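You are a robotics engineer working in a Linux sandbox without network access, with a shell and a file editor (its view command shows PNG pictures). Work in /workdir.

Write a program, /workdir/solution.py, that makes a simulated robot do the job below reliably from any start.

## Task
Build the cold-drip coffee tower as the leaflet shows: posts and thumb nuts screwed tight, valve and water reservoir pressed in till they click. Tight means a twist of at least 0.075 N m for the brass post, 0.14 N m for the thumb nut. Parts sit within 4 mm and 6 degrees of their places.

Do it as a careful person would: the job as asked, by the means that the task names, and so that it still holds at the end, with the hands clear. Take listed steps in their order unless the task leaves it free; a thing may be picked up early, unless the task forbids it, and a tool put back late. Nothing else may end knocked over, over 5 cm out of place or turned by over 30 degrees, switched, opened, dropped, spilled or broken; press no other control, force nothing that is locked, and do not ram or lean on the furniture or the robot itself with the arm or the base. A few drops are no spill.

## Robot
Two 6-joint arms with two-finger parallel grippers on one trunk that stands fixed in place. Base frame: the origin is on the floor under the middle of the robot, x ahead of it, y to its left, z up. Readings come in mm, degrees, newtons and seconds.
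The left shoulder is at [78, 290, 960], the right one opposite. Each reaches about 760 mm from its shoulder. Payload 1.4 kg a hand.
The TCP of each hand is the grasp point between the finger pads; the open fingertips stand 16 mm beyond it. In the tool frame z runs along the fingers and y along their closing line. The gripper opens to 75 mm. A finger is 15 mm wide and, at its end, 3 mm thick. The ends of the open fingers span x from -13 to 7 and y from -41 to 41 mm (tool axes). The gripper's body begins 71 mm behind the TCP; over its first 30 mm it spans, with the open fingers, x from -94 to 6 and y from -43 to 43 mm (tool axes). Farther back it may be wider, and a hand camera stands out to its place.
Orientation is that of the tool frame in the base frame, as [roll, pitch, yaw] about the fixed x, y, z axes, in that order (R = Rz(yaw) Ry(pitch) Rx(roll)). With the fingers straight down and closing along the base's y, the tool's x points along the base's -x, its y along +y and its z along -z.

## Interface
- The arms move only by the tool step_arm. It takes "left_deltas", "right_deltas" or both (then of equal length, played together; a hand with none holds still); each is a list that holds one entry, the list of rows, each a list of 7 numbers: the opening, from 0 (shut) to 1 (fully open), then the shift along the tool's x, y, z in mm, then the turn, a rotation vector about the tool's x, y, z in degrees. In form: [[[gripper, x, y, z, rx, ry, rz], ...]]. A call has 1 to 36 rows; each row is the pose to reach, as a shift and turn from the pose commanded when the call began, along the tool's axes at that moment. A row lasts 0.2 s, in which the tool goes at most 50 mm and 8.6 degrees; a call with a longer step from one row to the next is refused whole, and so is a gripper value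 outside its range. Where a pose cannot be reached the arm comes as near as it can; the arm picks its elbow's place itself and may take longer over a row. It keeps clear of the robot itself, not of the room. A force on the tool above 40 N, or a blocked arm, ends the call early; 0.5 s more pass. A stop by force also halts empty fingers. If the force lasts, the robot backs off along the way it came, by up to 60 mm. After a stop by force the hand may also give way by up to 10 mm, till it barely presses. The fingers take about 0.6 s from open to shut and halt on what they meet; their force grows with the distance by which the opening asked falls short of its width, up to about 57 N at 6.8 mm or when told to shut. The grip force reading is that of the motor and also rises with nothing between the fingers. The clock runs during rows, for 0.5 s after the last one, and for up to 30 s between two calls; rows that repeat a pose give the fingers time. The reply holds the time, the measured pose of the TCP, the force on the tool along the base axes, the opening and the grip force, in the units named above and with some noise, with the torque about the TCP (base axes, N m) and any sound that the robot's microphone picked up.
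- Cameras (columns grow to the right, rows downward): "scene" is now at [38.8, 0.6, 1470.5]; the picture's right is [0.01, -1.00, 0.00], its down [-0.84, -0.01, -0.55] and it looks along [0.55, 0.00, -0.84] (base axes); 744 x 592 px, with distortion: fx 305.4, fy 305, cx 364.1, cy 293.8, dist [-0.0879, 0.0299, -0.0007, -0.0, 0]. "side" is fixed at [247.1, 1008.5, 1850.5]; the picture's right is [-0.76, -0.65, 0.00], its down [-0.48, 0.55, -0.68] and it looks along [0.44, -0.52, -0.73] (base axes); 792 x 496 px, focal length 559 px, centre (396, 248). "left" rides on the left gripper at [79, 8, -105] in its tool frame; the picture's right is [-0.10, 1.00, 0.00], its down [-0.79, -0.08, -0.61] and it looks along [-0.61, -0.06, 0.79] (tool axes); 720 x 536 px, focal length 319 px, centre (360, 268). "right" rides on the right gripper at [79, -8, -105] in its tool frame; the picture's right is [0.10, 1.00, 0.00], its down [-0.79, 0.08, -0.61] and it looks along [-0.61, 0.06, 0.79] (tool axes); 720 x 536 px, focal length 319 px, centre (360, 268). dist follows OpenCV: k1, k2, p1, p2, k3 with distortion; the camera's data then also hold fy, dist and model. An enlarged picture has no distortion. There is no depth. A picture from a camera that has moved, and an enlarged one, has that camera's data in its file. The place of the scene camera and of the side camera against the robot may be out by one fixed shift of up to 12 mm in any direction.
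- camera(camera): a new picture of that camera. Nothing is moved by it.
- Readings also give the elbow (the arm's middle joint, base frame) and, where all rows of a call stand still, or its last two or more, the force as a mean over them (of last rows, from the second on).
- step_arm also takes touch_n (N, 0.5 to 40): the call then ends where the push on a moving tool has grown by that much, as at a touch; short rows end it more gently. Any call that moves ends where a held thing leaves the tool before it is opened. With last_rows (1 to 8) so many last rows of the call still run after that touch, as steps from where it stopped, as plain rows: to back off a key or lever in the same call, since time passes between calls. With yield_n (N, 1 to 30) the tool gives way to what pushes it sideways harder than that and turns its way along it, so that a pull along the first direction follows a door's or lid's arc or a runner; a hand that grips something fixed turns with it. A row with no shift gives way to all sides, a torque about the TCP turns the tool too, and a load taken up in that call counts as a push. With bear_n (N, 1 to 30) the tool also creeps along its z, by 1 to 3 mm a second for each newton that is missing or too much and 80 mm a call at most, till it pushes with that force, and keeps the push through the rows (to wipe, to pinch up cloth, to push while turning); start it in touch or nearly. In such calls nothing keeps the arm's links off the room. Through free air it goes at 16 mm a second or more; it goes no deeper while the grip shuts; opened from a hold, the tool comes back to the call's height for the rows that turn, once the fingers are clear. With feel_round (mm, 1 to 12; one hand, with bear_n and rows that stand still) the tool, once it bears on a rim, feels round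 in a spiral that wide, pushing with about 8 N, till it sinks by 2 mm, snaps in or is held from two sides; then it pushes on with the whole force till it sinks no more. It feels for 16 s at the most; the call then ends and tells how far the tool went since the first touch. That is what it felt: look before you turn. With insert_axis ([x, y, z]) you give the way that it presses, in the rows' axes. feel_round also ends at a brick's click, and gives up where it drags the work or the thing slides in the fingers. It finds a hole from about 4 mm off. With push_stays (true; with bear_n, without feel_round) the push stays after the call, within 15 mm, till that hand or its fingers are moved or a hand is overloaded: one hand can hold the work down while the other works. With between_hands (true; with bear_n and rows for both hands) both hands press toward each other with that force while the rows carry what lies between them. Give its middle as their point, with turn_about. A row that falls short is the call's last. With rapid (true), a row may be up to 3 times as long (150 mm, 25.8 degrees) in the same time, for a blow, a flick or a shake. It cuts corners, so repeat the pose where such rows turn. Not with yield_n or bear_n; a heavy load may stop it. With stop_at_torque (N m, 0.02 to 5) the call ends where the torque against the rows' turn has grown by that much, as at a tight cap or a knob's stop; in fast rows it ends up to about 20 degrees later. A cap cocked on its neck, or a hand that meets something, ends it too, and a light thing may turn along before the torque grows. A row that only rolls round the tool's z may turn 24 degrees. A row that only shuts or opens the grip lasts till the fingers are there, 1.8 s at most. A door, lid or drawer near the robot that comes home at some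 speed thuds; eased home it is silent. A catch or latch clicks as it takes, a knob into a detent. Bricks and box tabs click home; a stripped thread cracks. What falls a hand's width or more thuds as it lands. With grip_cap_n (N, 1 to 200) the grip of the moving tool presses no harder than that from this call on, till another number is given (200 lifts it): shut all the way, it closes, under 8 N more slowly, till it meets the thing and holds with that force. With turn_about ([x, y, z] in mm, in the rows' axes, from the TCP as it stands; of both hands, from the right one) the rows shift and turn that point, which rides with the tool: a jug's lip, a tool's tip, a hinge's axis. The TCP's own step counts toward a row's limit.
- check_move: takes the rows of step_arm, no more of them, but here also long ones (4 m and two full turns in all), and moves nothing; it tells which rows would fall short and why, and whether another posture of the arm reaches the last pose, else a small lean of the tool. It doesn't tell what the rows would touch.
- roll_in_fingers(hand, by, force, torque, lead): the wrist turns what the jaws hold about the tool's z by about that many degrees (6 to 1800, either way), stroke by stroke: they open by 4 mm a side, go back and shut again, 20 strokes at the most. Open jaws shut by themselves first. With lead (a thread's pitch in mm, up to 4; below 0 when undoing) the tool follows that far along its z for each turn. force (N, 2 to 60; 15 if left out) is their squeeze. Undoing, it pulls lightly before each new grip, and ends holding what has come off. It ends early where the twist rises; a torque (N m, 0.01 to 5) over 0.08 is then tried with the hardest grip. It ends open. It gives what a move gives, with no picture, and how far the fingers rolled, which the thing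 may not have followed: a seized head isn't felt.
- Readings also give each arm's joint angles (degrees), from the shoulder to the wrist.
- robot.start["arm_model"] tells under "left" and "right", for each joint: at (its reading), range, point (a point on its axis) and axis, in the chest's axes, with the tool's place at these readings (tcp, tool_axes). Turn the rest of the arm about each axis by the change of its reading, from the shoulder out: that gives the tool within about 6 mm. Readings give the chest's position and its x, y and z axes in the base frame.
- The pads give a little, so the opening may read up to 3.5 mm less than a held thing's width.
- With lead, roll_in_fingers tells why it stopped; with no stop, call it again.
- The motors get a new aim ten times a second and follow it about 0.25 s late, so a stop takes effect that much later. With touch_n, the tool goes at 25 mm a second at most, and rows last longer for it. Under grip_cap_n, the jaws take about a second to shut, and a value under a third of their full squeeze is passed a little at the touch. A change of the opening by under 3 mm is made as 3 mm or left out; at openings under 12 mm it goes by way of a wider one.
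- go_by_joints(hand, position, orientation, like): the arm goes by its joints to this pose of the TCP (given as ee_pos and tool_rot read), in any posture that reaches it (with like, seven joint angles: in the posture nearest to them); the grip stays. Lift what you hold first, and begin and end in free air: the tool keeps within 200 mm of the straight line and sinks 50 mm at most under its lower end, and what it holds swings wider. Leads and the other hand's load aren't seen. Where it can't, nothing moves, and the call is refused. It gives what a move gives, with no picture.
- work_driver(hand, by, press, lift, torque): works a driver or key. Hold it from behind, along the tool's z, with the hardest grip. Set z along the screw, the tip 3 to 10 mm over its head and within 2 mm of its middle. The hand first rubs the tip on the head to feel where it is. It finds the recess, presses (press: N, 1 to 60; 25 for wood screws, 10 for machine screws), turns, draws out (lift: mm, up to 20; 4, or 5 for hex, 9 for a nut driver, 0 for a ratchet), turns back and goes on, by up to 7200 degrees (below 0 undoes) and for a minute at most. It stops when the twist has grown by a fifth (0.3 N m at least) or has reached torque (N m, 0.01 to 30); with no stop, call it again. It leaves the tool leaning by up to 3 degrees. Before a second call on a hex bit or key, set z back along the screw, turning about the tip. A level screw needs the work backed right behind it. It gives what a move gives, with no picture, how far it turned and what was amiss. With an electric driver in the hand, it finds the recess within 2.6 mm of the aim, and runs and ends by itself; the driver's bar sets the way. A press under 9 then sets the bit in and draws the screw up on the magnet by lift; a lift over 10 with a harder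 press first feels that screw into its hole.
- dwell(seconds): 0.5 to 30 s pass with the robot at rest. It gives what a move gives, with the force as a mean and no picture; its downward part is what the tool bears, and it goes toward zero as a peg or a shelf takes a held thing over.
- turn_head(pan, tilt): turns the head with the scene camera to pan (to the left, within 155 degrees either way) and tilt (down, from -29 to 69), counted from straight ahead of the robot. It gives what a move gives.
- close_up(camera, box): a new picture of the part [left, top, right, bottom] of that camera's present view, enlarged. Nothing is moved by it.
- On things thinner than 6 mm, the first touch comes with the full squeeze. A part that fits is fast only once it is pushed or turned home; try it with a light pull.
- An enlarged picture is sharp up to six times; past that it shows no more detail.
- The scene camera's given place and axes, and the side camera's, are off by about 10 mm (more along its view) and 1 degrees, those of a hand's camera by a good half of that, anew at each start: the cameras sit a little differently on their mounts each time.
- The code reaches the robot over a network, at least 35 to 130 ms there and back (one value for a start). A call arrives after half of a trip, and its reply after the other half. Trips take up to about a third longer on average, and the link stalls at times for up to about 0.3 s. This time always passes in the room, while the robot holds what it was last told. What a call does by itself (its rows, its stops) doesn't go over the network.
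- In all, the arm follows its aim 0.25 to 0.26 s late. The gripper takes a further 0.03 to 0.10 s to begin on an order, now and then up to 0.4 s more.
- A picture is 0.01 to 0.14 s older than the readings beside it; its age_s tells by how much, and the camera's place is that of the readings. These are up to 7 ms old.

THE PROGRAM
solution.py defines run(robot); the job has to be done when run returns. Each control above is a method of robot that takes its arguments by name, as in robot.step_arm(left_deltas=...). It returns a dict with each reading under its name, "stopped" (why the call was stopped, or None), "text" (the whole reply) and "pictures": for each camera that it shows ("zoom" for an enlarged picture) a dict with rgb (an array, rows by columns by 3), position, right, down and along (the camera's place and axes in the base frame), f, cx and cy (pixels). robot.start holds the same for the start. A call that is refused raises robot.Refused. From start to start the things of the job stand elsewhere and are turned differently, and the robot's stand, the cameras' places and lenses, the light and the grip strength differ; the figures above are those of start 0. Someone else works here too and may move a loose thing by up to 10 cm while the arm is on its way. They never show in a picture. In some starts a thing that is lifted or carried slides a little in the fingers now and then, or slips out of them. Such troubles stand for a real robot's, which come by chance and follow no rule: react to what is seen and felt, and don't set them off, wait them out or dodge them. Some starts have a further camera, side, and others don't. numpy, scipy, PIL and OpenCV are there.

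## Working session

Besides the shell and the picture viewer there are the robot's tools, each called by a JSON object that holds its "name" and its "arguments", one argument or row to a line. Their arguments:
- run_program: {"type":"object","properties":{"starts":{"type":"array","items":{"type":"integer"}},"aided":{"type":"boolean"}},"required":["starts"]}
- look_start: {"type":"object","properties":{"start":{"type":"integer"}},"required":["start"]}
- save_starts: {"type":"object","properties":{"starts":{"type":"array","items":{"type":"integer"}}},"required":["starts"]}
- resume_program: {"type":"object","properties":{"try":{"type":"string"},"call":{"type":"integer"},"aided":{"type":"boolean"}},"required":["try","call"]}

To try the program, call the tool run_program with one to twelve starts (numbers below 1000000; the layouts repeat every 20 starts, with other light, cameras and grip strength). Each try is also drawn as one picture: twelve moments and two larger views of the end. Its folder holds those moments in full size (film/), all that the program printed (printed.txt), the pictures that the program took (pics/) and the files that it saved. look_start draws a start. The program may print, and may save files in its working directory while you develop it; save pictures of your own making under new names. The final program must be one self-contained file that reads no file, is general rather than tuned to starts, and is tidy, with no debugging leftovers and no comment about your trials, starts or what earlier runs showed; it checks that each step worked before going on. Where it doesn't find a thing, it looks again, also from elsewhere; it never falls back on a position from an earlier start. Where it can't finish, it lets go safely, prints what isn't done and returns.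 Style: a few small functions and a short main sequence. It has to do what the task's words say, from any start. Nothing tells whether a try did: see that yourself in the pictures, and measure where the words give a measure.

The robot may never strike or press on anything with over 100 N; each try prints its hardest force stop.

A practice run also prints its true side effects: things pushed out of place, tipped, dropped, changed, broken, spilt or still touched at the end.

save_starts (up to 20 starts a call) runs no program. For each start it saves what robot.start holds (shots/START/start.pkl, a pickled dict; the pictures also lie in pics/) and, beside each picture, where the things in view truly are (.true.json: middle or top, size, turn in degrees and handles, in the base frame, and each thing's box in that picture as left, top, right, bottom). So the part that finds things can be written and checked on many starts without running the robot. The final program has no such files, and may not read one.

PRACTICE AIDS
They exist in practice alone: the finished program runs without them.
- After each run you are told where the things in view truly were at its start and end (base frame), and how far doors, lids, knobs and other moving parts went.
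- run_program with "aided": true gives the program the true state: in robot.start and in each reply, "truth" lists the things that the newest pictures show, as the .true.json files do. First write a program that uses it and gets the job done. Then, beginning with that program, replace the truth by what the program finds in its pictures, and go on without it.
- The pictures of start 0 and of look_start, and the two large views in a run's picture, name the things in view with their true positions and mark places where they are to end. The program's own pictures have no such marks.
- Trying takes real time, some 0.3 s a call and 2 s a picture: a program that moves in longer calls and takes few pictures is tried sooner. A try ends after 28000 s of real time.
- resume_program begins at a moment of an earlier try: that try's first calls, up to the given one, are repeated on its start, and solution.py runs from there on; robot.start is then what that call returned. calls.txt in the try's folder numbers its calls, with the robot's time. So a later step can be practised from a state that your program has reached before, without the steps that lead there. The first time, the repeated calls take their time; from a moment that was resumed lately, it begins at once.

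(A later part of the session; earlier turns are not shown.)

```bash
cd /workdir; sed -n 137,201p runs/039_start122/moves.txt | cut -c1-260; sed -n 200,213p runs/039_start122/calls.txt | cut -c1-250; ls runs/039_start122/v02[0-3]*
```

```text
159 ## STEP 1 post
160 316.5 l 13 p [ 201.6  548.8 1288.3] lag [ 0.01 -0.18 -0.83  0.82 -0.15  0.16] ---+++ bias [-0.09 -0.06 -0.14  0.07 -0.13  0.06  0.03 -0.03  0.03 -0.17  0.06  0.01] gap 24.8 0.1 F [0.6, 0.2, -1.3] [0.01, -0.07, -0.01]
161 320.1 r 10 p [ 547.8 -294.2 1075.8] lag [-0.1  -1.09 -0.46  0.8   0.36  0.42] ---+++ bias [-0.14  0.03 -0.3  -0.15 -0.02 -0.05  0.12  0.01  0.04  0.03  0.02  0.12] gap 0.0 44.3 F [-0.5, 0.2, 0.1] [0.03, -0.07, 0.0]
162 322.7 r 10 p [ 195.7 -553.7 1289.6] lag [-0.57 -0.58 -0.01  0.27 -0.56  0.08] ---+++ bias [-0.14  0.03 -0.3  -0.15 -0.02 -0.05  0.12  0.01  0.04  0.03  0.02  0.12] gap 0.0 44.0 F [1.5, 0.1, -1.4] [-0.01, -0.02, -0.03]
169 LOOK 0.81 ['scene'] | base 640,0.73 [-0.22 -0.15  0.  ] [-0.06  0.01  0.03] | block 385,0.87 [-0.05  0.    0.  ] [-0.01 -0.01 -0.01] | wide shelf 343,0.93 [-0.01  0.02 -0.  ] [ 0. -0. -0.] | narrow shelf 288,0.93 [-0.01  0.03 -0.  ] [ 0.  0. -0.] | post 26
169 ## post aside 278.0 height 3.9 turned 0.1
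169 ## PLAN post 0.1s [('right', 4, 15.8, 71, 30)]
170 327.2 r 12 p [ 499.3 -312.8  871.8] lag [ 0.49  0.31 -0.18 -1.    0.77  0.31] ++--++ bias [-0.15 -0.03 -0.15 -0.22 -0.17 -0.12  0.13  0.07 -0.11 -0.03 -0.13  0.05] gap 45.5 0.1 F [-1.2, -0.1, 0.7] [0.01, 0.01, 0.02]
172 LOOK 0.88 ['right', 'scene'] right [ 0.52 -3.09  2.12] 0.20 | base 17,0.67 [-0.03  0.08  0.  ] [-0. -0.  0.] | post 332,0.87 [-0.29  0.17  0.03] [-0.02  0.02 -0.  ]
173 329.5 r 6 p [ 515.1 -311.2  854.6] lag [ 0.38  0.52 -0.43 -0.84  0.8   0.27] ++--++ bias [-0.09 -0.12 -0.15 -0.27 -0.02 -0.1   0.2  -0.01 -0.11  0.02  0.02  0.07] gap 29.6 0.0 F [-2.2, -0.1, 0.6] [-0.04, 0.01, 0.04]
174 331.4 r 7 p [ 530.4 -311.6  835.3] lag [ 0.26  0.67 -0.64 -0.78  0.53  0.36] ++--++ bias [-0.08 -0.11 -0.14 -0.25  0.12 -0.1   0.2  -0.01 -0.12  0.    0.17  0.07] gap 29.6 0.1 F [-1.5, 0.2, -0.1] [0.01, 0.05, 0.03]
175 332.8 r 1 p [ 532.4 -312.1  837.5] lag [ 0.26  0.65 -0.57 -0.19  0.32  0.16] ++--++ bias [-0.11 -0.08 -0.19 -0.23  0.1  -0.08  0.17  0.03 -0.07 -0.02  0.15  0.09] gap 15.2 28.7 F [-0.98, -0.6, 0.43] [-0.02, -0.04, 0.03]
176 334.6 r 6 p [ 533.4 -312.2  855.7] lag [ 0.33 -1.17 -0.66 -0.71  0.53  0.31] +--+++ bias [-0.11 -0.08 -0.19 -0.23  0.1  -0.08  0.17  0.03 -0.07 -0.02  0.15  0.09] gap 15.2 29.3 F [-0.3, 0.0, -2.1] [-0.02, -0.04, -0.01]
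177 336.3 r 6 p [ 533.4 -312.4  873.5] lag [ 0.36 -1.11 -0.48 -1.12  0.53  0.32] +--+++ bias [-0.11 -0.08 -0.19 -0.23  0.1  -0.08  0.17  0.03 -0.07 -0.02  0.15  0.09] gap 15.2 29.1 F [0.0, 0.1, -2.0] [0.01, -0.06, -0.05]
178 339.8 r 14 p [552.4 -33.1 868.5] lag [ 0.21  0.16 -0.74 -0.61 -0.09  0.05] ++-+-+ bias [-0.11 -0.08 -0.19 -0.23  0.1  -0.08  0.17  0.03 -0.07 -0.02  0.15  0.09] gap 15.2 28.6 F [-1.9, -1.4, -0.5] [0.06, 0.0, -0.03]
179 343.3 l 13 p [459.6 125.9 910.7] lag [ 0.31  0.61  0.52 -0.7  -0.27 -0.02] +++--- bias [ 0.01 -0.01 -0.2   0.14 -0.22  0.01 -0.07 -0.07  0.08 -0.1  -0.03 -0.05] gap 74.4 0.1 F [2.0, -0.5, 0.5] [0.01, 0.04, 0.02]
182 LOOK 0.79 ['right', 'scene', 'left'] left [-1.12 -1.37  0.52] 0.30 right [ 0.03  2.82 -0.78] 0.21 | base 1341,0.70 [ 0.11  0.09 -0.01] [-0.    0.   -0.02] | post 232,0.91 [ 2.06 -0.01  0.42] [ 0.06 -0.04 -0.11]
183 345.6 r 4 p [556.9 -35.6 868.6] lag [-0.37  0.31  0.17 -1.49 -0.44 -0.29] -++--- bias [-0.13 -0.13 -0.15 -0.21  0.18 -0.14  0.15 -0.02 -0.12 -0.    0.08  0.02] gap 15.2 28.7 F [0.9, 0.8, -0.3] [0.01, 0.01, -0.03]
184 347.2 r 5 p [553.6 -33.8 859.6] lag [ 0.21  0.27 -0.   -1.35 -0.16  0.52] +++--+ bias [-0.09 -0.11 -0.1  -0.08  0.13 -0.1   0.11 -0.   -0.06 -0.13  0.13 -0.02] gap 15.2 28.8 F [0.6, -0.4, -0.8] [-0.01, 0.01, 0.04]
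187 LOOK 0.78 ['right', 'scene', 'left'] left [-0.02  0.09 -0.01] 0.01 right [-0.03 -0.19 -0.39] 0.11 | base 1427,0.70 [ 0.05  0.   -0.01] [ 0.    0.   -0.02] | post 231,0.92 [-0.02 -0.03 -0.04] [ 0.01  0.05 -0.02]
188 349.5 r 4 p [554.4 -35.6 855.2] lag [-0.32  0.38 -0.06 -1.24 -0.24  0.44] -++--+ bias [-0.11 -0.11 -0.11  0.02  0.13 -0.01  0.09 -0.   -0.08 -0.22  0.13  0.07] gap 15.2 28.6 F [-0.5, 0.5, -0.5] [0.0, -0.01, 0.0]
189 350.8 r 4 p [553.1 -34.7 850.2] lag [ 0.31  0.34  0.07 -1.6  -0.    0.2 ] +++--+ bias [-0.07 -0.08 -0.13  0.09  0.15  0.01  0.06  0.03 -0.1  -0.3   0.1   0.09] gap 15.2 28.3 F [0.4, -0.4, 0.5] [0.02, 0.02, -0.02]
189 ## post aside 0.8 height 15.0 turned 0.3
190 353.0 r 8 p [555.5 -33.5 844.8] lag [ 0.33  0.9   0.3  -1.54  0.06  0.06] +++--+ bias [-0.06 -0.08 -0.11  0.03  0.22 -0.04  0.08  0.03 -0.07 -0.24  0.03  0.04] gap 15.2 28.7 F [-0.1, -0.9, 1.2] [-0.11, 0.11, -0.03]
193 LOOK 0.79 ['right', 'scene', 'left'] left [ 0.01 -0.12 -0.1 ] 0.01 right [ 0.13 -0.    0.12] 0.07 | base 1409,0.71 [-0.03  0.01 -0.  ] [0.02 0.   0.05] | post 234,0.91 [ 1.51  0.14 -2.85] [-0.05  2.42  0.1 ]
193 ## post aside 0.7 height 9.7 turned 1.6
193 ## post aside 0.7 height 9.7 turned 1.6
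194 355.5 r 5 p [555.5 -33.3 854.5] lag [ 0.29 -1.35 -1.12 -0.01 -0.03  0.19] +--+-+ bias [-0.06 -0.08 -0.11  0.03  0.22 -0.04  0.08  0.03 -0.07 -0.24  0.03  0.04] gap 15.2 28.7 F [0.8, -0.5, -2.1] [-0.04, 0.01, -0.07]
195 357.1 r 5 p [555.7 -33.4 863.8] lag [ 0.31 -1.43 -1.05 -0.1  -0.04  0.19] +--+-+ bias [-0.06 -0.08 -0.11  0.03  0.22 -0.04  0.08  0.03 -0.07 -0.24  0.03  0.04] gap 15.2 28.4 F [-1.1, -0.9, -2.5] [-0.01, -0.03, 0.01]
196 358.8 r 6 p [553.6 -34.2 864.4] lag [ 0.16 -1.39  0.44 -2.15  0.23  0.02] +-+-++ bias [-0.06 -0.08 -0.11  0.03  0.22 -0.04  0.08  0.03 -0.07 -0.24  0.03  0.04] gap 15.2 28.7 F [2.0, 0.6, -1.3] [-0.03, 0.05, -0.01]
197 360.4 r 5 p [552.7 -34.4 859. ] lag [ 0.16  0.44  0.22 -2.06  0.42  0.28] +++-++ bias [-0.08 -0.1  -0.01 -0.12  0.15 -0.04  0.05  0.05  0.03 -0.09 -0.04  0.04] gap 15.2 28.3 F [-0.2, 0.0, -1.4] [-0.01, 0.03, 0.0]
200 LOOK 0.79 ['right', 'scene', 'left'] left [0.02 0.07 0.01] 0.01 right [-0.26 -0.06 -0.12] 0.08 | base 1410,0.70 [ 0.   -0.01 -0.  ] [-0.01  0.   -0.03] | post 234,0.91 [ 0.   -0.   -0.05] [ 0.01  0.13 -0.01]
201 362.9 r 5 p [553.3 -35.1 853.6] lag [-0.43  0.4   0.14 -1.83  0.14  0.12] -++-++ bias [-0.08 -0.08 -0.01 -0.17  0.16 -0.04  0.05  0.08  0.03 -0.03 -0.03  0.04] gap 15.2 28.2 F [-0.8, 0.6, -0.3] [-0.02, 0.03, 0.0]
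202 364.2 r 4 p [553.4 -36.  850.7] lag [-0.29  0.52  0.03 -1.81  0.33  0.38] -++-++ bias [-0.1  -0.07 -0.03 -0.14  0.1  -0.04  0.06  0.08  0.01 -0.07 -0.1   0.04] gap 15.2 28.2 F [-1.2, -0.9, -0.5] [0.0, 0.0, 0.01]
202 ## post aside 1.1 height 15.6 turned 0.1
203 366.4 r 8 p [556.5 -33.9 845.6] lag [ 0.21  0.98  0.08 -0.97  0.01  0.14] +++-++ bias [-0.1  -0.04 -0.07 -0.12  0.11 -0.02  0.06  0.12 -0.03 -0.09 -0.08  0.06] gap 15.2 28.6 F [-0.6, -1.1, 1.6] [-0.05, 0.05, 0.01]
206 LOOK 0.80 ['right', 'scene', 'left'] left [-0.04 -0.02  0.06] 0.01 right [ 0.01 -0.09  0.49] 0.10 | base 1386,0.71 [ 0.02 -0.01 -0.01] [ 0.  0. -0.] | post 245,0.92 [ 1.56  0.03 -3.2 ] [-0.    2.61  0.01]
206 ## post aside 1.8 height 10.9 turned 1.2
206 ## post aside 1.8 height 10.9 turned 1.2
209 ## TROUBLE the right arm was stopped: stopped in row 6 (right hand): the held thing left the tool; the commanded pose is now the measured one ['glide', 'follow', 'send', 'send', 'step', 'step']
210 374.3 l 13 p [ 202.2  541.8 1289.7] lag [-0.13  0.14 -1.05  0.43  0.19  0.24] ---+++ bias [ 0.04  0.   -0.16  0.03 -0.15  0.06 -0.04 -0.06  0.12  0.01 -0.1  -0.1 ] gap 74.4 0.0 F [0.4, -0.4, -1.3] [0.04, 0.02, 0.0]
211 ## TROUBLE the post has slipped out of the fingers ['do_step', 'do_step', 'stand_back', 'still_holds', 'step', 'step']
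212 379.4 r 10 p [ 552.1 -411.3 1103.6] lag [ 0.04 -1.   -0.26  0.41  0.08  0.46] ---+-+ bias [-0.1  -0.04 -0.07 -0.12  0.11 -0.02  0.06  0.12 -0.03 -0.09 -0.08  0.06] gap 0.0 23.3 F [0.6, 0.4, -1.2] [-0.04, -0.02, -0.03]
213 382.0 r 10 p [ 197.4 -553.  1289.6] lag [-0.16 -0.16 -0.71  0.57 -0.37  0.15] ---+-+ bias [-0.1  -0.04 -0.07 -0.12  0.11 -0.02  0.06  0.12 -0.03 -0.09 -0.08  0.06] gap 0.0 23.7 F [-0.1, -0.1, -2.3] [0.0, -0.02, -0.03]
220 LOOK 0.81 ['scene'] | base 640,0.71 [-0.11 -0.09  0.  ] [-0.04  0.01 -0.02] | block 415,0.87 [-0.18  0.    0.  ] [-0.01 -0.01 -0.14] | wide shelf 343,0.93 [ 0.01  0.04 -0.  ] [ 0. -0. -0.] | narrow shelf 288,0.93 [ 0.01  0.02 -0.  ] [ 0.    0.   -0.01] | f
220 ## FIND post 1 0.58 53s False true [([577.0, 119.0, 872.0], 0), ([592.0, -10.0, 870.0], 21)]
221 414.9 l 10 p [ 271.4  218.5 1041.2] lag [-0.03  0.08  0.06  1.    0.01 -0.42] ++++-- bias [ 0.06  0.11 -0.24 -0.03 -0.1   0.06 -0.06 -0.17  0.21 -0.05 -0.05 -0.1 ] gap 74.4 0.2 F [0.8, 0.2, 0.0] [-0.02, -0.03, -0.03]
225 LOOK 0.81 ['left'] left [ 0.58  1.34 -0.4 ] 0.26
226 418.7 l 10 p [ 203.6  546.5 1290.3] lag [-0.66  0.06 -0.93 -0.42 -0.83  0.15] ----++ bias [-0.01  0.04 -0.33  0.12 -0.01 -0.01 -0.13 -0.24  0.11  0.1  -0.14 -0.03] gap 74.4 0.1 F [1.0, -0.9, -0.4] [0.01, 0.03, 0.02]
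227 421.8 r 11 p [ 267.  -167.3 1044.6] lag [ 0.35 -0.18  1.16  0.4   0.33  0.05] ++++-+ bias [-0.03  0.05 -0.13 -0.09  0.05 -0.07 -0.01  0.03  0.03 -0.06 -0.02  0.01] gap 0.0 23.6 F [0.0, -0.6, 1.3] [0.05, 0.0, 0.01]
231 LOOK 0.76 ['right'] right [-2.15  0.39 -0.36] 0.15
232 425.9 r 11 p [ 194.8 -556.9 1287.8] lag [-0.09 -0.72 -0.47 -0.48 -0.45 -0.04] ----++ bias [ 0.01 -0.1   0.02 -0.05  0.2  -0.07  0.03 -0.12  0.18 -0.02 -0.17  0.01] gap 0.0 23.9 F [0.2, 0.6, -1.6] [0.04, 0.01, -0.03]
232 ## FIND post 3 0.54 475s [371. 423. 852.] 0 true [([577.0, 119.0, 872.0], 0), ([592.0, -10.0, 870.0], 21)]
232 ## post aside 492.7 height -19.9 turned 0.2
232 ## PLAN post 3.3s [('left', 31, 15.8, 86, 30)]
233 459.4 l 15 p [356.6 382.1 864.6] lag [-0.49  0.45  0.7  -1.17  0.38 -0.83] -++-+- bias [-0.15  0.07 -0.35  0.17 -0.16 -0.04  0.   -0.28  0.13  0.04 -0.29 -0.06] gap 45.5 0.0 F [0.6, -0.7, 1.4] [-0.02, 0.02, 0.0]
235 LOOK 0.64 ['left', 'scene'] left [-0.16  2.05 -0.25] 0.24 | base 0,0.00 [0. 0. 0.] [0. 0. 0.] | post 243,0.53 [-1.65 -2.41 -0.34] [-0.98  0.61  0.  ]
236 462.0 l 7 p [360.9 399.3 844.4] lag [-0.26  0.18  0.64 -0.64 -0.46 -0.62] -++--- bias [-0.17  0.12 -0.22  0.02 -0.06 -0.19  0.03 -0.24  0.26  0.19 -0.19  0.09] gap 29.6 0.1 F [-0.3, -0.7, 1.6] [0.05, 0.0, 0.03]
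237 464.3 l 9 p [366.3 414.4 826.3] lag [-0.22  0.44  0.52 -0.73 -0.58 -0.59] -++--- bias [-0.12  0.06 -0.17  0.02 -0.1  -0.2  -0.02 -0.29  0.31  0.19 -0.14  0.1 ] gap 29.6 0.0 F [-1.0, -0.7, 0.8] [0.01, 0.0, -0.03]
238 465.7 l 4 p [366.1 412.8 824.9] lag [ 0.11  0.41  0.31 -0.46 -0.29 -0.29] +++--- bias [-0.09  0.1  -0.17  0.   -0.16 -0.2  -0.05 -0.25  0.31  0.21 -0.09  0.1 ] gap 29.6 0.1 F [-0.2, -0.4, 1.1] [0.0, 0.0, 0.01]
239 467.6 l 1 p [365.7 412.4 823.6] lag [ 0.03  0.18  0.22 -0.26 -0.29 -0.19] +++--- bias [-0.09  0.11 -0.22  0.06 -0.11 -0.12 -0.05 -0.24  0.25  0.16 -0.13  0.02] gap 0.0 23.2 F [-0.44, 0.14, 0.53] [0.0, -0.01, -0.01]
240 468.6 l 1 p [365.5 412.4 823.6] lag [ 0.03  0.19  0.23 -0.35 -0.29 -0.19] +++--- bias [-0.09  0.11 -0.22  0.06 -0.11 -0.12 -0.05 -0.24  0.25  0.16 -0.13  0.02] gap 30.0 0.0 F [-0.84, 0.63, 0.52] [0.02, -0.03, -0.03]
240 ## TROUBLE the left hand did not get its grip ['do_step', 'mount', 'set_in', 'fetch', 'pick', 'grasp']
241 473.5 l 18 p [ 203.1  546.1 1286.1] lag [-1.    0.31 -1.57  0.89 -1.17 -0.65] ---+-- bias [-0.09  0.11 -0.22  0.06 -0.11 -0.12 -0.05 -0.24  0.25  0.16 -0.13  0.02] gap 30.0 0.0 F [0.6, 0.1, -1.8] [0.03, -0.01, 0.04]
248 LOOK 0.79 ['scene'] | base 640,0.71 [-0.   -0.04  0.  ] [-0.02  0.01 -0.01] | block 415,0.87 [0.01 0.   0.  ] [-0.01 -0.01 -0.  ] | wide shelf 343,0.93 [-0. -0. -0.] [ 0. -0.  0.] | narrow shelf 288,0.93 [-0. -0. -0.] [0.   0.   0.01] | flask 367,0.74 [-0.
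200 360.5 s close_up
201 362.9 s step_arm
202 364.2 s step_arm
203 366.4 s step_arm
204 366.4 s camera
205 366.5 s close_up
206 366.5 s close_up
207 369.5 s step_arm
208 370.2 s go_by_joints
209 371.0 s go_by_joints
210 374.3 s step_arm
211 376.5 s step_arm
212 379.4 s step_arm
213 382.0 s step_arm
runs/039_start122/v0200l2.jpg
runs/039_start122/v0200r0.jpg
runs/039_start122/v0200s1.jpg
runs/039_start122/v0206l2.jpg
runs/039_start122/v0206r0.jpg
runs/039_start122/v0206s1.jpg
runs/039_start122/v0220s0.jpg
runs/039_start122/v0225l0.jpg
runs/039_start122/v0231r0.jpg
runs/039_start122/v0235l0.jpg
runs/039_start122/v0235s1.jpg
```

```bash
cd /workdir; cat dev/src/70_handling.py dev/src/90_main.py
```

```text
# ---------------------------------------------------------------- handling the parts

TIGHT, CLICKS = {"post": 0.075, "nut": 0.14}, ("valve", "reservoir")  # the twist asked for (N m); what is pressed in
Seat = collections.namedtuple("Seat", "height rest gates")

# A part's height over the base's top, how much higher it rests till it is screwed or pressed home,
# and the heights over its seat at which it meets something that it has to be lined up with.
SEATS = {"post": Seat(0, 4, [11.5]), "flask": Seat(0, 0, [6]), "wide shelf": Seat(90, 0, [134, 116]),
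         "chamber": Seat(86, 0, [16]), "filter": Seat(105, 0, [47]), "spreader": Seat(145, 0, [7]),
         "narrow shelf": Seat(205, 0, [19]), "nut": Seat(217.5, 6, [7.5]), "valve": Seat(195.3, 2, [18]),
         "reservoir": Seat(228.4, 2, [15]), "cover": Seat(306.5, 0, [7])}
HOLDERS = {"chamber": "wide shelf", "filter": "chamber", "spreader": "chamber", "valve": "narrow shelf", "reservoir": "valve",
           "cover": "reservoir"}

# How far a part may have shifted (mm) and turned (degrees) since it was last seen.
HELD, RESTING = np.array([2, 1, 2, 2, 3, 2]), np.array([2, 2, 2, 2, 2, 2])
NUDGED, LOOSE_FIT = np.array([0.7, 0.7, 0.05, 0.05, 0.05, 0.5]), np.array([0.4, 0.4, 0, 0, 0, 0.15])


def watch(cell, arm, point):
    """Brings the other hand to where its camera sees the point from another side."""
    helper, seen_along = arm.partner, bearing(point - arm.camera.world[:3, 3])
    choices = []
    for heading, dip, distance in itertools.product(range(-110, 111, 10), (30, 42, 55, 70), (220, 280, 350, 430)):
        T = tool_pose(point, heading, dip) @ shift(-CAMERA_IN_TOOL - distance * unit([-0.3, 0, 1]))
        q = helper.posture_for(T, 6)
        if q is not None:
            choices.append((distance / 100 + 5 * abs(np.cos(np.radians(heading - seen_along))) + strain([q]) / 4, T, q))
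    near = point + arc(0, 0, 12)[::6] @ np.eye(3)[:2]
    for _, T, q in sorted(choices, key=first):
        hidden = any(body.hides(near, apply(T, CAMERA_IN_TOOL), 2).any() for body in arm.bodies)
        if not hidden and cell.clearance(helper, [q], 75)[0] > 50:
            helper.opening = 75.0
            with contextlib.suppress(NoWay):
                return cell.travel(helper, q)


def find_in_hand(cell, views, part):
    """Fits a part that may have slid or turned between the fingers, from many poses."""
    trials = []
    for part.T in [pose(rot("y", tilt), (x, 0, z)) @ part.T for x, z, tilt in [(0, 0, 0), *DICE.normal(0, (4, 4, 7), (24, 3))]]:
        match = fit(itertools.product(views, [part]), [Unknown(part, HELD, (0, 0, 0))], cell.movables, 6)[part]
        trials.append((agreement({part: match}, 60), part.T))
    part.T = max(trials, key=first)[1]


def sight(cell, arm, part, freedom, point=None):
    """Measures a part's pose anew, and the base's with it."""
    point = part.middle if point is None else point
    tower = [other for other in cell.parts if cell.base in other.chain() and length((point - cell.base.middle)[:2]) < 100]
    freedoms = {other: LOOSE_FIT for other in cell.parts if other.parent is cell.base and other.name not in TIGHT}
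    amiss = []
    for reach in (6, 18):
        freedoms.update({cell.base: NUDGED * reach / 6, part: np.multiply(freedom, reach / 6)})
        before = [(body, body.T) for body in [*freedoms, arm.frame, arm.partner.frame]]
        views = cell.look(arm, point)
        if part in amiss and part in (arm.held, arm.partner.held):
            find_in_hand(cell, views, part)
        matches = cell.refit(views, freedoms, reach / 4, reach)
        amiss = [bodies[0] for bodies in ([part], tower) if agreement({b: matches[b] for b in bodies}, 25, 0.6) < cell.strictness]
        if not amiss:
            return
        for body, T in before:
            body.T = T
    raise Trouble(f"the {amiss[0].name} is not where it was expected")


def glance(cell, arm, part, freedom):
    """Like sight, but goes on with what was known where the part does not show well."""
    with contextlib.suppress(Trouble):
        sight(cell, arm, part, freedom)


def grasp(arm, grip, force=30):
    arm.grip(force)
    arm.heard = ""
    if not -5 < arm.gap - grip.width < 3:
        arm.spread(open_gap(grip))
        raise Trouble(f"the {arm.name} hand did not get its grip")


def release(reach):
    arm = reach.arm
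    arm.held.attach(None)
    arm.held = None
    arm.spread(open_gap(reach.grip, RELEASE))
    arm.glide(shift(reach.away) @ arm.hand.world, 10)


def comes_up(arm, move):
    """Lifts the held part in short steps, and gives up if the hand is held back, so that nothing else is carried off."""
    start, count = arm.hand.world, int(length(move) / 19) + 1
    for goal in (shift(move * (k + 1) / count) @ start for k in range(count)):
        arm.glide(goal, 8)
        if goal[2, 3] - arm.hand.world[2, 3] > 10:
            arm.glide(start, 8)
            return False
    return True


def leave_stuck(cell, arm):
    """Lets go of a part that does not come up; in the tower, its thread or catch has taken."""
    part = arm.held
    release(Reach(0, arm, held_grip(arm), None, -50 * arm.hand.world[:3, 2]))
    x, y, _ = apply(inv(cell.base.world), part.middle)
    if part.name in (*TIGHT, *CLICKS) and abs(x) < 85 and abs(y) < 8:
        part.attach(cell.base)
    raise Trouble(f"the {part.name} is stuck")


def lift_off(cell, arm):
    """Lifts the part just grasped: straight up, or aslant where something overhangs it."""
    def room(move):
        way = [shift(move * share) @ arm.hand.world for share in (0.15, 0.3, 0.5, 0.75, 1)]
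        return min(cell.room(arm, way, [cell.furniture[1]]), 3)

    moves = [PICK_LIFT * UP] + [np.r_[aside, PICK_LIFT] for r in (15, 35, 70) for aside in arc(0, 0, r)[::4]]
    seated = arm.held.world[2, 2] > 0.99 and (arm.held.world[2, 3] > TABLE + 10 or arm.held.name in CLICKS)
    move = moves[0] if seated or room(moves[0]) == 3 else max(moves, key=lambda move: room(move) - length(move) / 50)
    if not comes_up(arm, move):
        leave_stuck(cell, arm)


def pick(cell, part, reach):
    arm, before = reach.arm, part.world
    arm.opening = min(reach.grip.width + 30, 75)
    cell.travel(arm, arm.posture_for(shift(reach.away) @ reach.tool))
    cell.doubted = part
    sight(cell, arm, part, RESTING if cell.attempt else 2 * NUDGED)
    if length(part.middle - part.at(before).middle) > 5:
        raise Trouble(f"the {part.name} has been moved")
    arm.opening = open_gap(reach.grip, reach.spare)
    tool = part.world @ inv(before) @ reach.tool
    arm.glide(shift(reach.away / 2) @ tool, 15, free=True)
    arm.home_in(tool, 10)
    grasp(arm, reach.grip)
    arm.held, cell.doubted = part, None
    part.attach(arm.hand)
    lift_off(cell, arm)


def hand_over(cell, part, giver, take):
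    """Passes the part to the other hand."""
    sight(cell, giver, part, HELD)
    give = Reach(0, giver, held_grip(giver))
    meeting = next(filter(None, (find_meeting(cell, part, give, take) for _ in range(4))), None)
    if not meeting:
        raise Trouble(f"the hands cannot meet at the {part.name}")
    taker, take = take.arm, meeting[1]
    with posed(giver, meeting[0], giver.gap):
        local = inv(part.world) @ take.tool
    cell.travel(giver, meeting[0])
    taker.opening = open_gap(take.grip)
    cell.travel(taker, taker.posture_for(shift(take.away) @ take.tool))
    for back in (18, 0):
        sight(cell, taker, part, HELD)
        taker.home_in(part.world @ local @ shift(0, 0, -back), 12)
    grasp(taker, take.grip)
    giver.spread(open_gap(give.grip))
    giver.held, taker.held = None, part
    part.attach(taker.hand)
    giver.glide(giver.hand.world @ shift(0, 0, -50), 12)
    cell.park(giver)
    sight(cell, taker, part, HELD)


def landings(cell, arm):
    """Yields poses on free spots of the table where the hand can leave its part, each with a Reach; the handiest first."""
    part, others = arm.held, [other for other in cell.parts if other is not arm.held] + cell.furniture[2:]
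    upright, lying = restings(part.name)
    poses = (8 * upright)[:36] + sorted(lying[::len(lying) // 60 + 1], key=lambda T: 3 * abs(T[2, 2]) - T[0, 2])
    spots = apply(cell.furniture[1].T, [(x, y, 0) for x in range(70, 300, 20) for y in range(-70, -500 - x, -20)])
    costs = length(spots[:, :2] - (400, 0)) - 5 * np.min([other.distance(spots + 10 * UP, 110) for other in others], 0)
    for (rise, room), T in itertools.product([(4, 1.2), (20, -1), (45, -4)], poses):
        places = (shift(spot) @ T for spot in spots[np.argsort(DICE.normal(costs, 40))])
        for place in itertools.islice((place for place in places if apart([part.at(place)], others) > 15), 10):
            reach = find_reach(cell, arm, held_grip(arm), part, shift(0, 0, rise) @ place, PICK_LIFT, RELEASE, room)
            if reach:
                yield place, reach
                break


def put_down(cell, arm, *errand):
    """Lays the held part on the table; if its goal and lift are given, where it can be taken there from."""
    def leads_on(landing):
        with supposing(part, T=landing[0], parent=None), supposing(arm, held=None):
            return not errand or plan_grips(cell, part, *errand)

    part = arm.held
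    glance(cell, arm, part, HELD)
    choices = itertools.chain(filter(leads_on, itertools.islice(landings(cell, arm), 20)), landings(cell, arm))
    for _, reach in choices:
        cell.travel(arm, arm.posture_for(shift(0, 0, PICK_LIFT) @ reach.tool))
        glance(cell, arm, part, HELD)
        arm.glide(shift(0, 0, -5) @ reach.tool, 6)
        return release(reach)
    raise Trouble(f"there is no place to put the {part.name} down")


def drag_out(cell, part):
    """Slides a low part toward the free middle of the table, with the shut fingertips on it; tells whether it could."""
    column = part.middle + np.outer(np.arange(20, -10, -0.5), UP)
    touch = column[np.argmax(part.distance(column) < 0.3)]
    others = [other for other in cell.parts if other is not part] + cell.furniture[2:]
    moves, choices = arc(0, 0, 65) @ np.eye(3)[:2], []
    move = min(moves, key=lambda move: length((touch + move)[:2]) - 2 * apart([part.at(shift(move) @ part.T)], others))
    for arm, heading, (dip, roll) in itertools.product(cell.arms, range(-45, 46, 15), POKES):
        T = tool_pose(touch, bearing(touch - arm_root(arm.side)) + heading, dip, roll) @ shift(-FINGERTIP)
        way = [arm.posture_for(shift(step) @ T, 2.5) for step in (40 * UP, 0 * UP, move, move + 40 * UP)]
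        choices.append((strain(way) - dip / 10, arm, T, way))
    for cost, arm, T, way in sorted(choices, key=first):
        if cost < np.inf and cell.clearance(arm, way, 0, [part], 6).min() > 2:
            arm.spread(0)
            cell.travel(arm, way[0])
            sight(cell, arm, part, NUDGED)
            for step in (-4 * UP, move - 4 * UP, move + 40 * UP):
                arm.glide(shift(step) @ T, 6)
            part.T = shift(move) @ part.T
            return True


def bring_nearer(cell, part, goal, lift):
    """Moves a part that lies or is held badly to a better place; the fingers may graze a neighbour to get at it."""
    for spare, room in () if part.parent else ((14, 1.2), (8, 0.5), (14, -0.5), (8, -2), (6, -4)):
        starts = list(reaches(cell, part, part.world, PICK_LIFT, spare, room))
        if starts:
            pick(cell, part, min(starts, key=first))
            break
        flat = part.name in ("spreader", "cover") and abs(part.T[2, 2]) > 0.99
        if (flat or room < -3 and part.name in PINCHES and part.middle[2] < TABLE + 20) and drag_out(cell, part):
            break
    for arm in cell.arms:
        if arm.held:
            put_down(cell, arm, goal, lift)


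def fetch(cell, part, goal, lift):
    """Gets the part into a hand that can take it to its goal, and returns that hand's Reach there."""
    for arm in cell.arms:
        reach = arm.held is part and find_reach(cell, arm, held_grip(arm), part, goal, lift, RELEASE)
        if reach:
            return reach
    plan = plan_grips(cell, part, goal, lift)
    if not plan:
        bring_nearer(cell, part, goal, lift)
        raise Trouble(f"the {part.name} had to be laid better first")
    if plan[0].arm.held is not part:
        pick(cell, part, plan[0])
    for give, take in zip(plan, plan[1:]):
        hand_over(cell, part, give.arm, take)
    arm = plan[-1].arm
    for grip, room in itertools.product((held_grip(arm), plan[-1].grip), (1.2, -0.5)):
        reach = find_reach(cell, arm, grip, part, goal, lift, RELEASE, room)
        if reach:
            return reach
    raise Trouble(f"the {part.name} sits badly in the hand")


def seat_of(cell, part, x):
    """The pose of the part in the tower, turned as little from its present one as its symmetry allows."""
    place = next((holder.T[:2, 3] for holder in cell.named(HOLDERS.get(part.name)) if holder.parent is cell.base), (x, 0))
    seat, R = cell.base.world @ shift(*place, BASE_TOP + SEATS[part.name].height), part.world[:3, :3]
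    if part.name in PINCHES:
        return pose(swing(R[:, 2], seat[:3, 2]) @ R, seat[:3, 3])
    return min((seat @ S for S in symmetries(part.name)), key=lambda T: length(turn_vector(R.T @ T[:3, :3])))


def off_seat(cell, part, x):
    """How far the part is beside its seat and over it (mm), and how far it is turned from it (degrees)."""
    miss = inv(seat_of(cell, part, x)) @ part.world
    ends = np.outer([-1, 1], [0 if part.name in PINCHES else POST_SPAN, 0, 0])
    return length((apply(miss, ends) - ends)[:, :2]).max(), miss[2, 3], length(turn_vector(miss))


def hold_over(cell, arm, x, offset, pace, free):
    """Moves the held part to an offset from its seat."""
    arm.glide(shift(offset) @ seat_of(cell, arm.held, x) @ inv(arm.held.T), pace, free)


def pass_gate(cell, arm, x, gate, rest):
    """Lowers the held part through a gate, lining it up on the way; where it catches, lifts it and tries again."""
    part = arm.held
    for attempt in range(14):
        if attempt and not comes_up(arm, (gate + 18 - off_seat(cell, part, x)[1]) * UP):
            return
        aim = np.r_[DICE.normal(0, 0.08 * attempt, 2), 0]
        for height in (18, 12, 7, 3.5):
            hold_over(cell, arm, x, aim + (gate + height) * UP, 6, True)
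            if height == 12:
                sight(cell, arm, part, HELD, part.world[:3, 3])
        if off_seat(cell, part, x)[0] < 1.6 + 0.2 * attempt:
            hold_over(cell, arm, x, aim + max(gate - 9, rest - 3) * UP, 3, False)
            sight(cell, arm, part, HELD, part.world[:3, 3])
            aside, height, turned = off_seat(cell, part, x)
            if height < max(gate - 4, rest + 2.5) and aside < 3 and turned < 4:
                return
    raise Trouble(f"the {part.name} does not go in")


def deepest(cell, part):
    """How near to its seat the fingers can take the filter, down in the chamber."""
    def is_reached(z):
        return any(reaches(cell, part, shift(0, 0, z) @ seat_of(cell, part, 0), SEATS[part.name].gates[0] + 26 - z, RELEASE, 2.5))

    return next(filter(is_reached, range(8, 20, 3)), 20)


def set_in(cell, part, x):
    """Fetches a part and lowers it onto its seat; returns the Reach of the hand that still holds it."""
    seat = SEATS[part.name]._replace(rest=deepest(cell, part)) if part.name == "filter" else SEATS[part.name]
    lift = seat.gates[0] + min(20, 26 - seat.rest)
    reach = fetch(cell, part, shift(0, 0, seat.rest) @ seat_of(cell, part, x), lift)
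    arm = reach.arm
    cell.travel(arm, arm.posture_for(shift(0, 0, lift) @ reach.tool))
    watch(cell, arm, seat_of(cell, part, x)[:3, 3] + seat.gates[0] * UP)
    sight(cell, arm, part, HELD, part.world[:3, 3])
    for gate in seat.gates:
        pass_gate(cell, arm, x, gate, seat.rest)
    for height in np.arange(seat.rest - 1.5, seat.gates[-1] - 9, 36)[::-1]:
        hold_over(cell, arm, x, height * UP, 6, False)
        sight(cell, arm, part, HELD, part.world[:3, 3])
    return reach


def sits(cell, part, x):
    aside, height, turned = off_seat(cell, part, x)
    return aside < 3.5 and abs(height) < 3.5 + SEATS[part.name].rest * (part.name in TIGHT) and turned < 5.5


def check_seat(cell, arm, part, x):
    """Looks whether a part sits in the tower, and from then on counts it as belonging there."""
    sight(cell, arm, part, RESTING, part.world[:3, 3] + 20 * UP)
    if not sits(cell, part, x):
        raise Trouble(f"the {part.name} does not sit well")
    if part.name not in TIGHT:
        seated = part.at(seat_of(cell, part, x))
        part.T = shift((part.middle - seated.middle) * (1, 1, 0)) @ seated.T
    part.attach(cell.base)


def let_go(cell, reach, x):
    """Leaves the held part in the tower."""
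    part = reach.arm.held
    release(reach)
    part.T = shift(0, 0, SEATS[part.name].rest * (part.name in TIGHT)) @ seat_of(cell, part, x)
    check_seat(cell, reach.arm, part, x)


def draw_out(cell, arm):
    """Lifts the held part straight up till it is clear of the other parts."""
    part, others = arm.held, [other for other in cell.parts if other is not arm.held]
    rises = (z for z in range(0, 170, 10) if apart([part.at(shift(0, 0, z) @ part.world)], others) > 6)
    rise = next(rises, 0)
    if rise and not comes_up(arm, max(rise, 30) * UP):
        leave_stuck(cell, arm)


def stand_back(cell):
    """Ends whatever the hands were doing, and takes the empty ones out of the way."""
    for arm in sorted(cell.arms, key=lambda arm: (arm.push, -length(arm.hand.world[:3, 3] - cell.base.middle))):
        if arm.held and not arm.still_holds():
            cell.lose(arm.held)
            arm.held = None
        if arm.push:
            arm.send([arm.posture] * 6)
        if arm.held:
            draw_out(cell, arm)
            continue
        if arm.gap > arm.opening + 2:
            arm.spread(arm.gap + RELEASE)
        cell.park(arm)


# ---------------------------------------------------------------- the job

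# The leaflet's steps: each part, and where along the base it goes.
STEPS = [("post", -POST_SPAN), ("post", POST_SPAN), ("flask", 0), ("wide shelf", 0), ("chamber", 0), ("filter", 0),
         ("spreader", 0), ("narrow shelf", 0), ("nut", -POST_SPAN), ("nut", POST_SPAN), ("valve", 0), ("reservoir", 0),
         ("cover", 0)]
ATTEMPTS = 14


def get_ready(cell):
    """Clears the view, finds all things, and measures the arms against them."""
    for arm in cell.arms:
        raised = arm.posture + (PARKED - arm.posture) * (0.08, 0.35, 0.35, 0.35, 0.35, 0.35)
        arm.follow(densely([arm.posture, raised, PARKED], 40), 60, free=True)
    survey(cell, cell.panorama(cell.head, cuboid(200, 950, -700, 700, TABLE, TABLE + 100)))
    for arm in cell.arms:
        cell.fit_mount(arm)
        cell.calibrate(arm)
        cell.park(arm)


def choose(cell, name, x):
    """The part for a step: the one that is already in its place or in a hand, or else a loose one."""
    parts = [part for part in cell.named(name) if part.parent is not cell.base or abs(part.T[0, 3] - x) < 10]
    if not parts or cell.base in cell.missing:
        raise Trouble(f"the {'base' if parts else name} is nowhere to be seen")
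    return min(parts, key=lambda part: (part.parent is None, length(part.middle - cell.base.middle)))


def mount(cell, part, x):
    """Does what is still left to do till the part is in its place, and fast if it has a thread or a catch."""
    if part.parent is None and part.name not in CLICKS and sits(cell, part, x):
        arm = cell.arms[cell.attempt % 2]
        watch(cell, arm.partner, part.middle)
        check_seat(cell, arm, part, x)
    if part.parent is not cell.base:
        reach = set_in(cell, part, x)
        if part.name in CLICKS:
            return press_home(cell, reach, x)
        let_go(cell, start_thread(cell, reach, x) if part.name in TIGHT else reach, x)
    if part.name in TIGHT:
        screw(cell, part, x)


def empty_hands(cell):
    for arm in cell.arms:
        if arm.held:
            put_down(cell, arm)
            cell.park(arm)


def do_step(cell, name, x):
    for cell.attempt in range(ATTEMPTS):
        try:
            stand_back(cell)
            if cell.attempt % 4 == 3:
                empty_hands(cell)
            review(cell)
            return mount(cell, choose(cell, name, x), x)
        except (Trouble, cell.robot.Refused) as trouble:
            print(f"Trying the {name} again: {trouble}.")
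    raise Trouble(f"the {name} could not be mounted")


def finish(cell):
    """Lays down whatever a hand still holds, and parks the arms."""
    for _ in range(3):
        with contextlib.suppress(Trouble, cell.robot.Refused):
            stand_back(cell)
            empty_hands(cell)


def run(robot):
    cell, steps = Cell(robot), list(STEPS)
    try:
        get_ready(cell)
        while steps:
            do_step(cell, *steps[0])
            steps.pop(0)
        print("The tower is built.")
    except (Trouble, robot.Refused) as trouble:
        print(f"Stopping, as {trouble}. Not done: {', '.join(name for name, _ in steps)}.")
    finish(cell)
```

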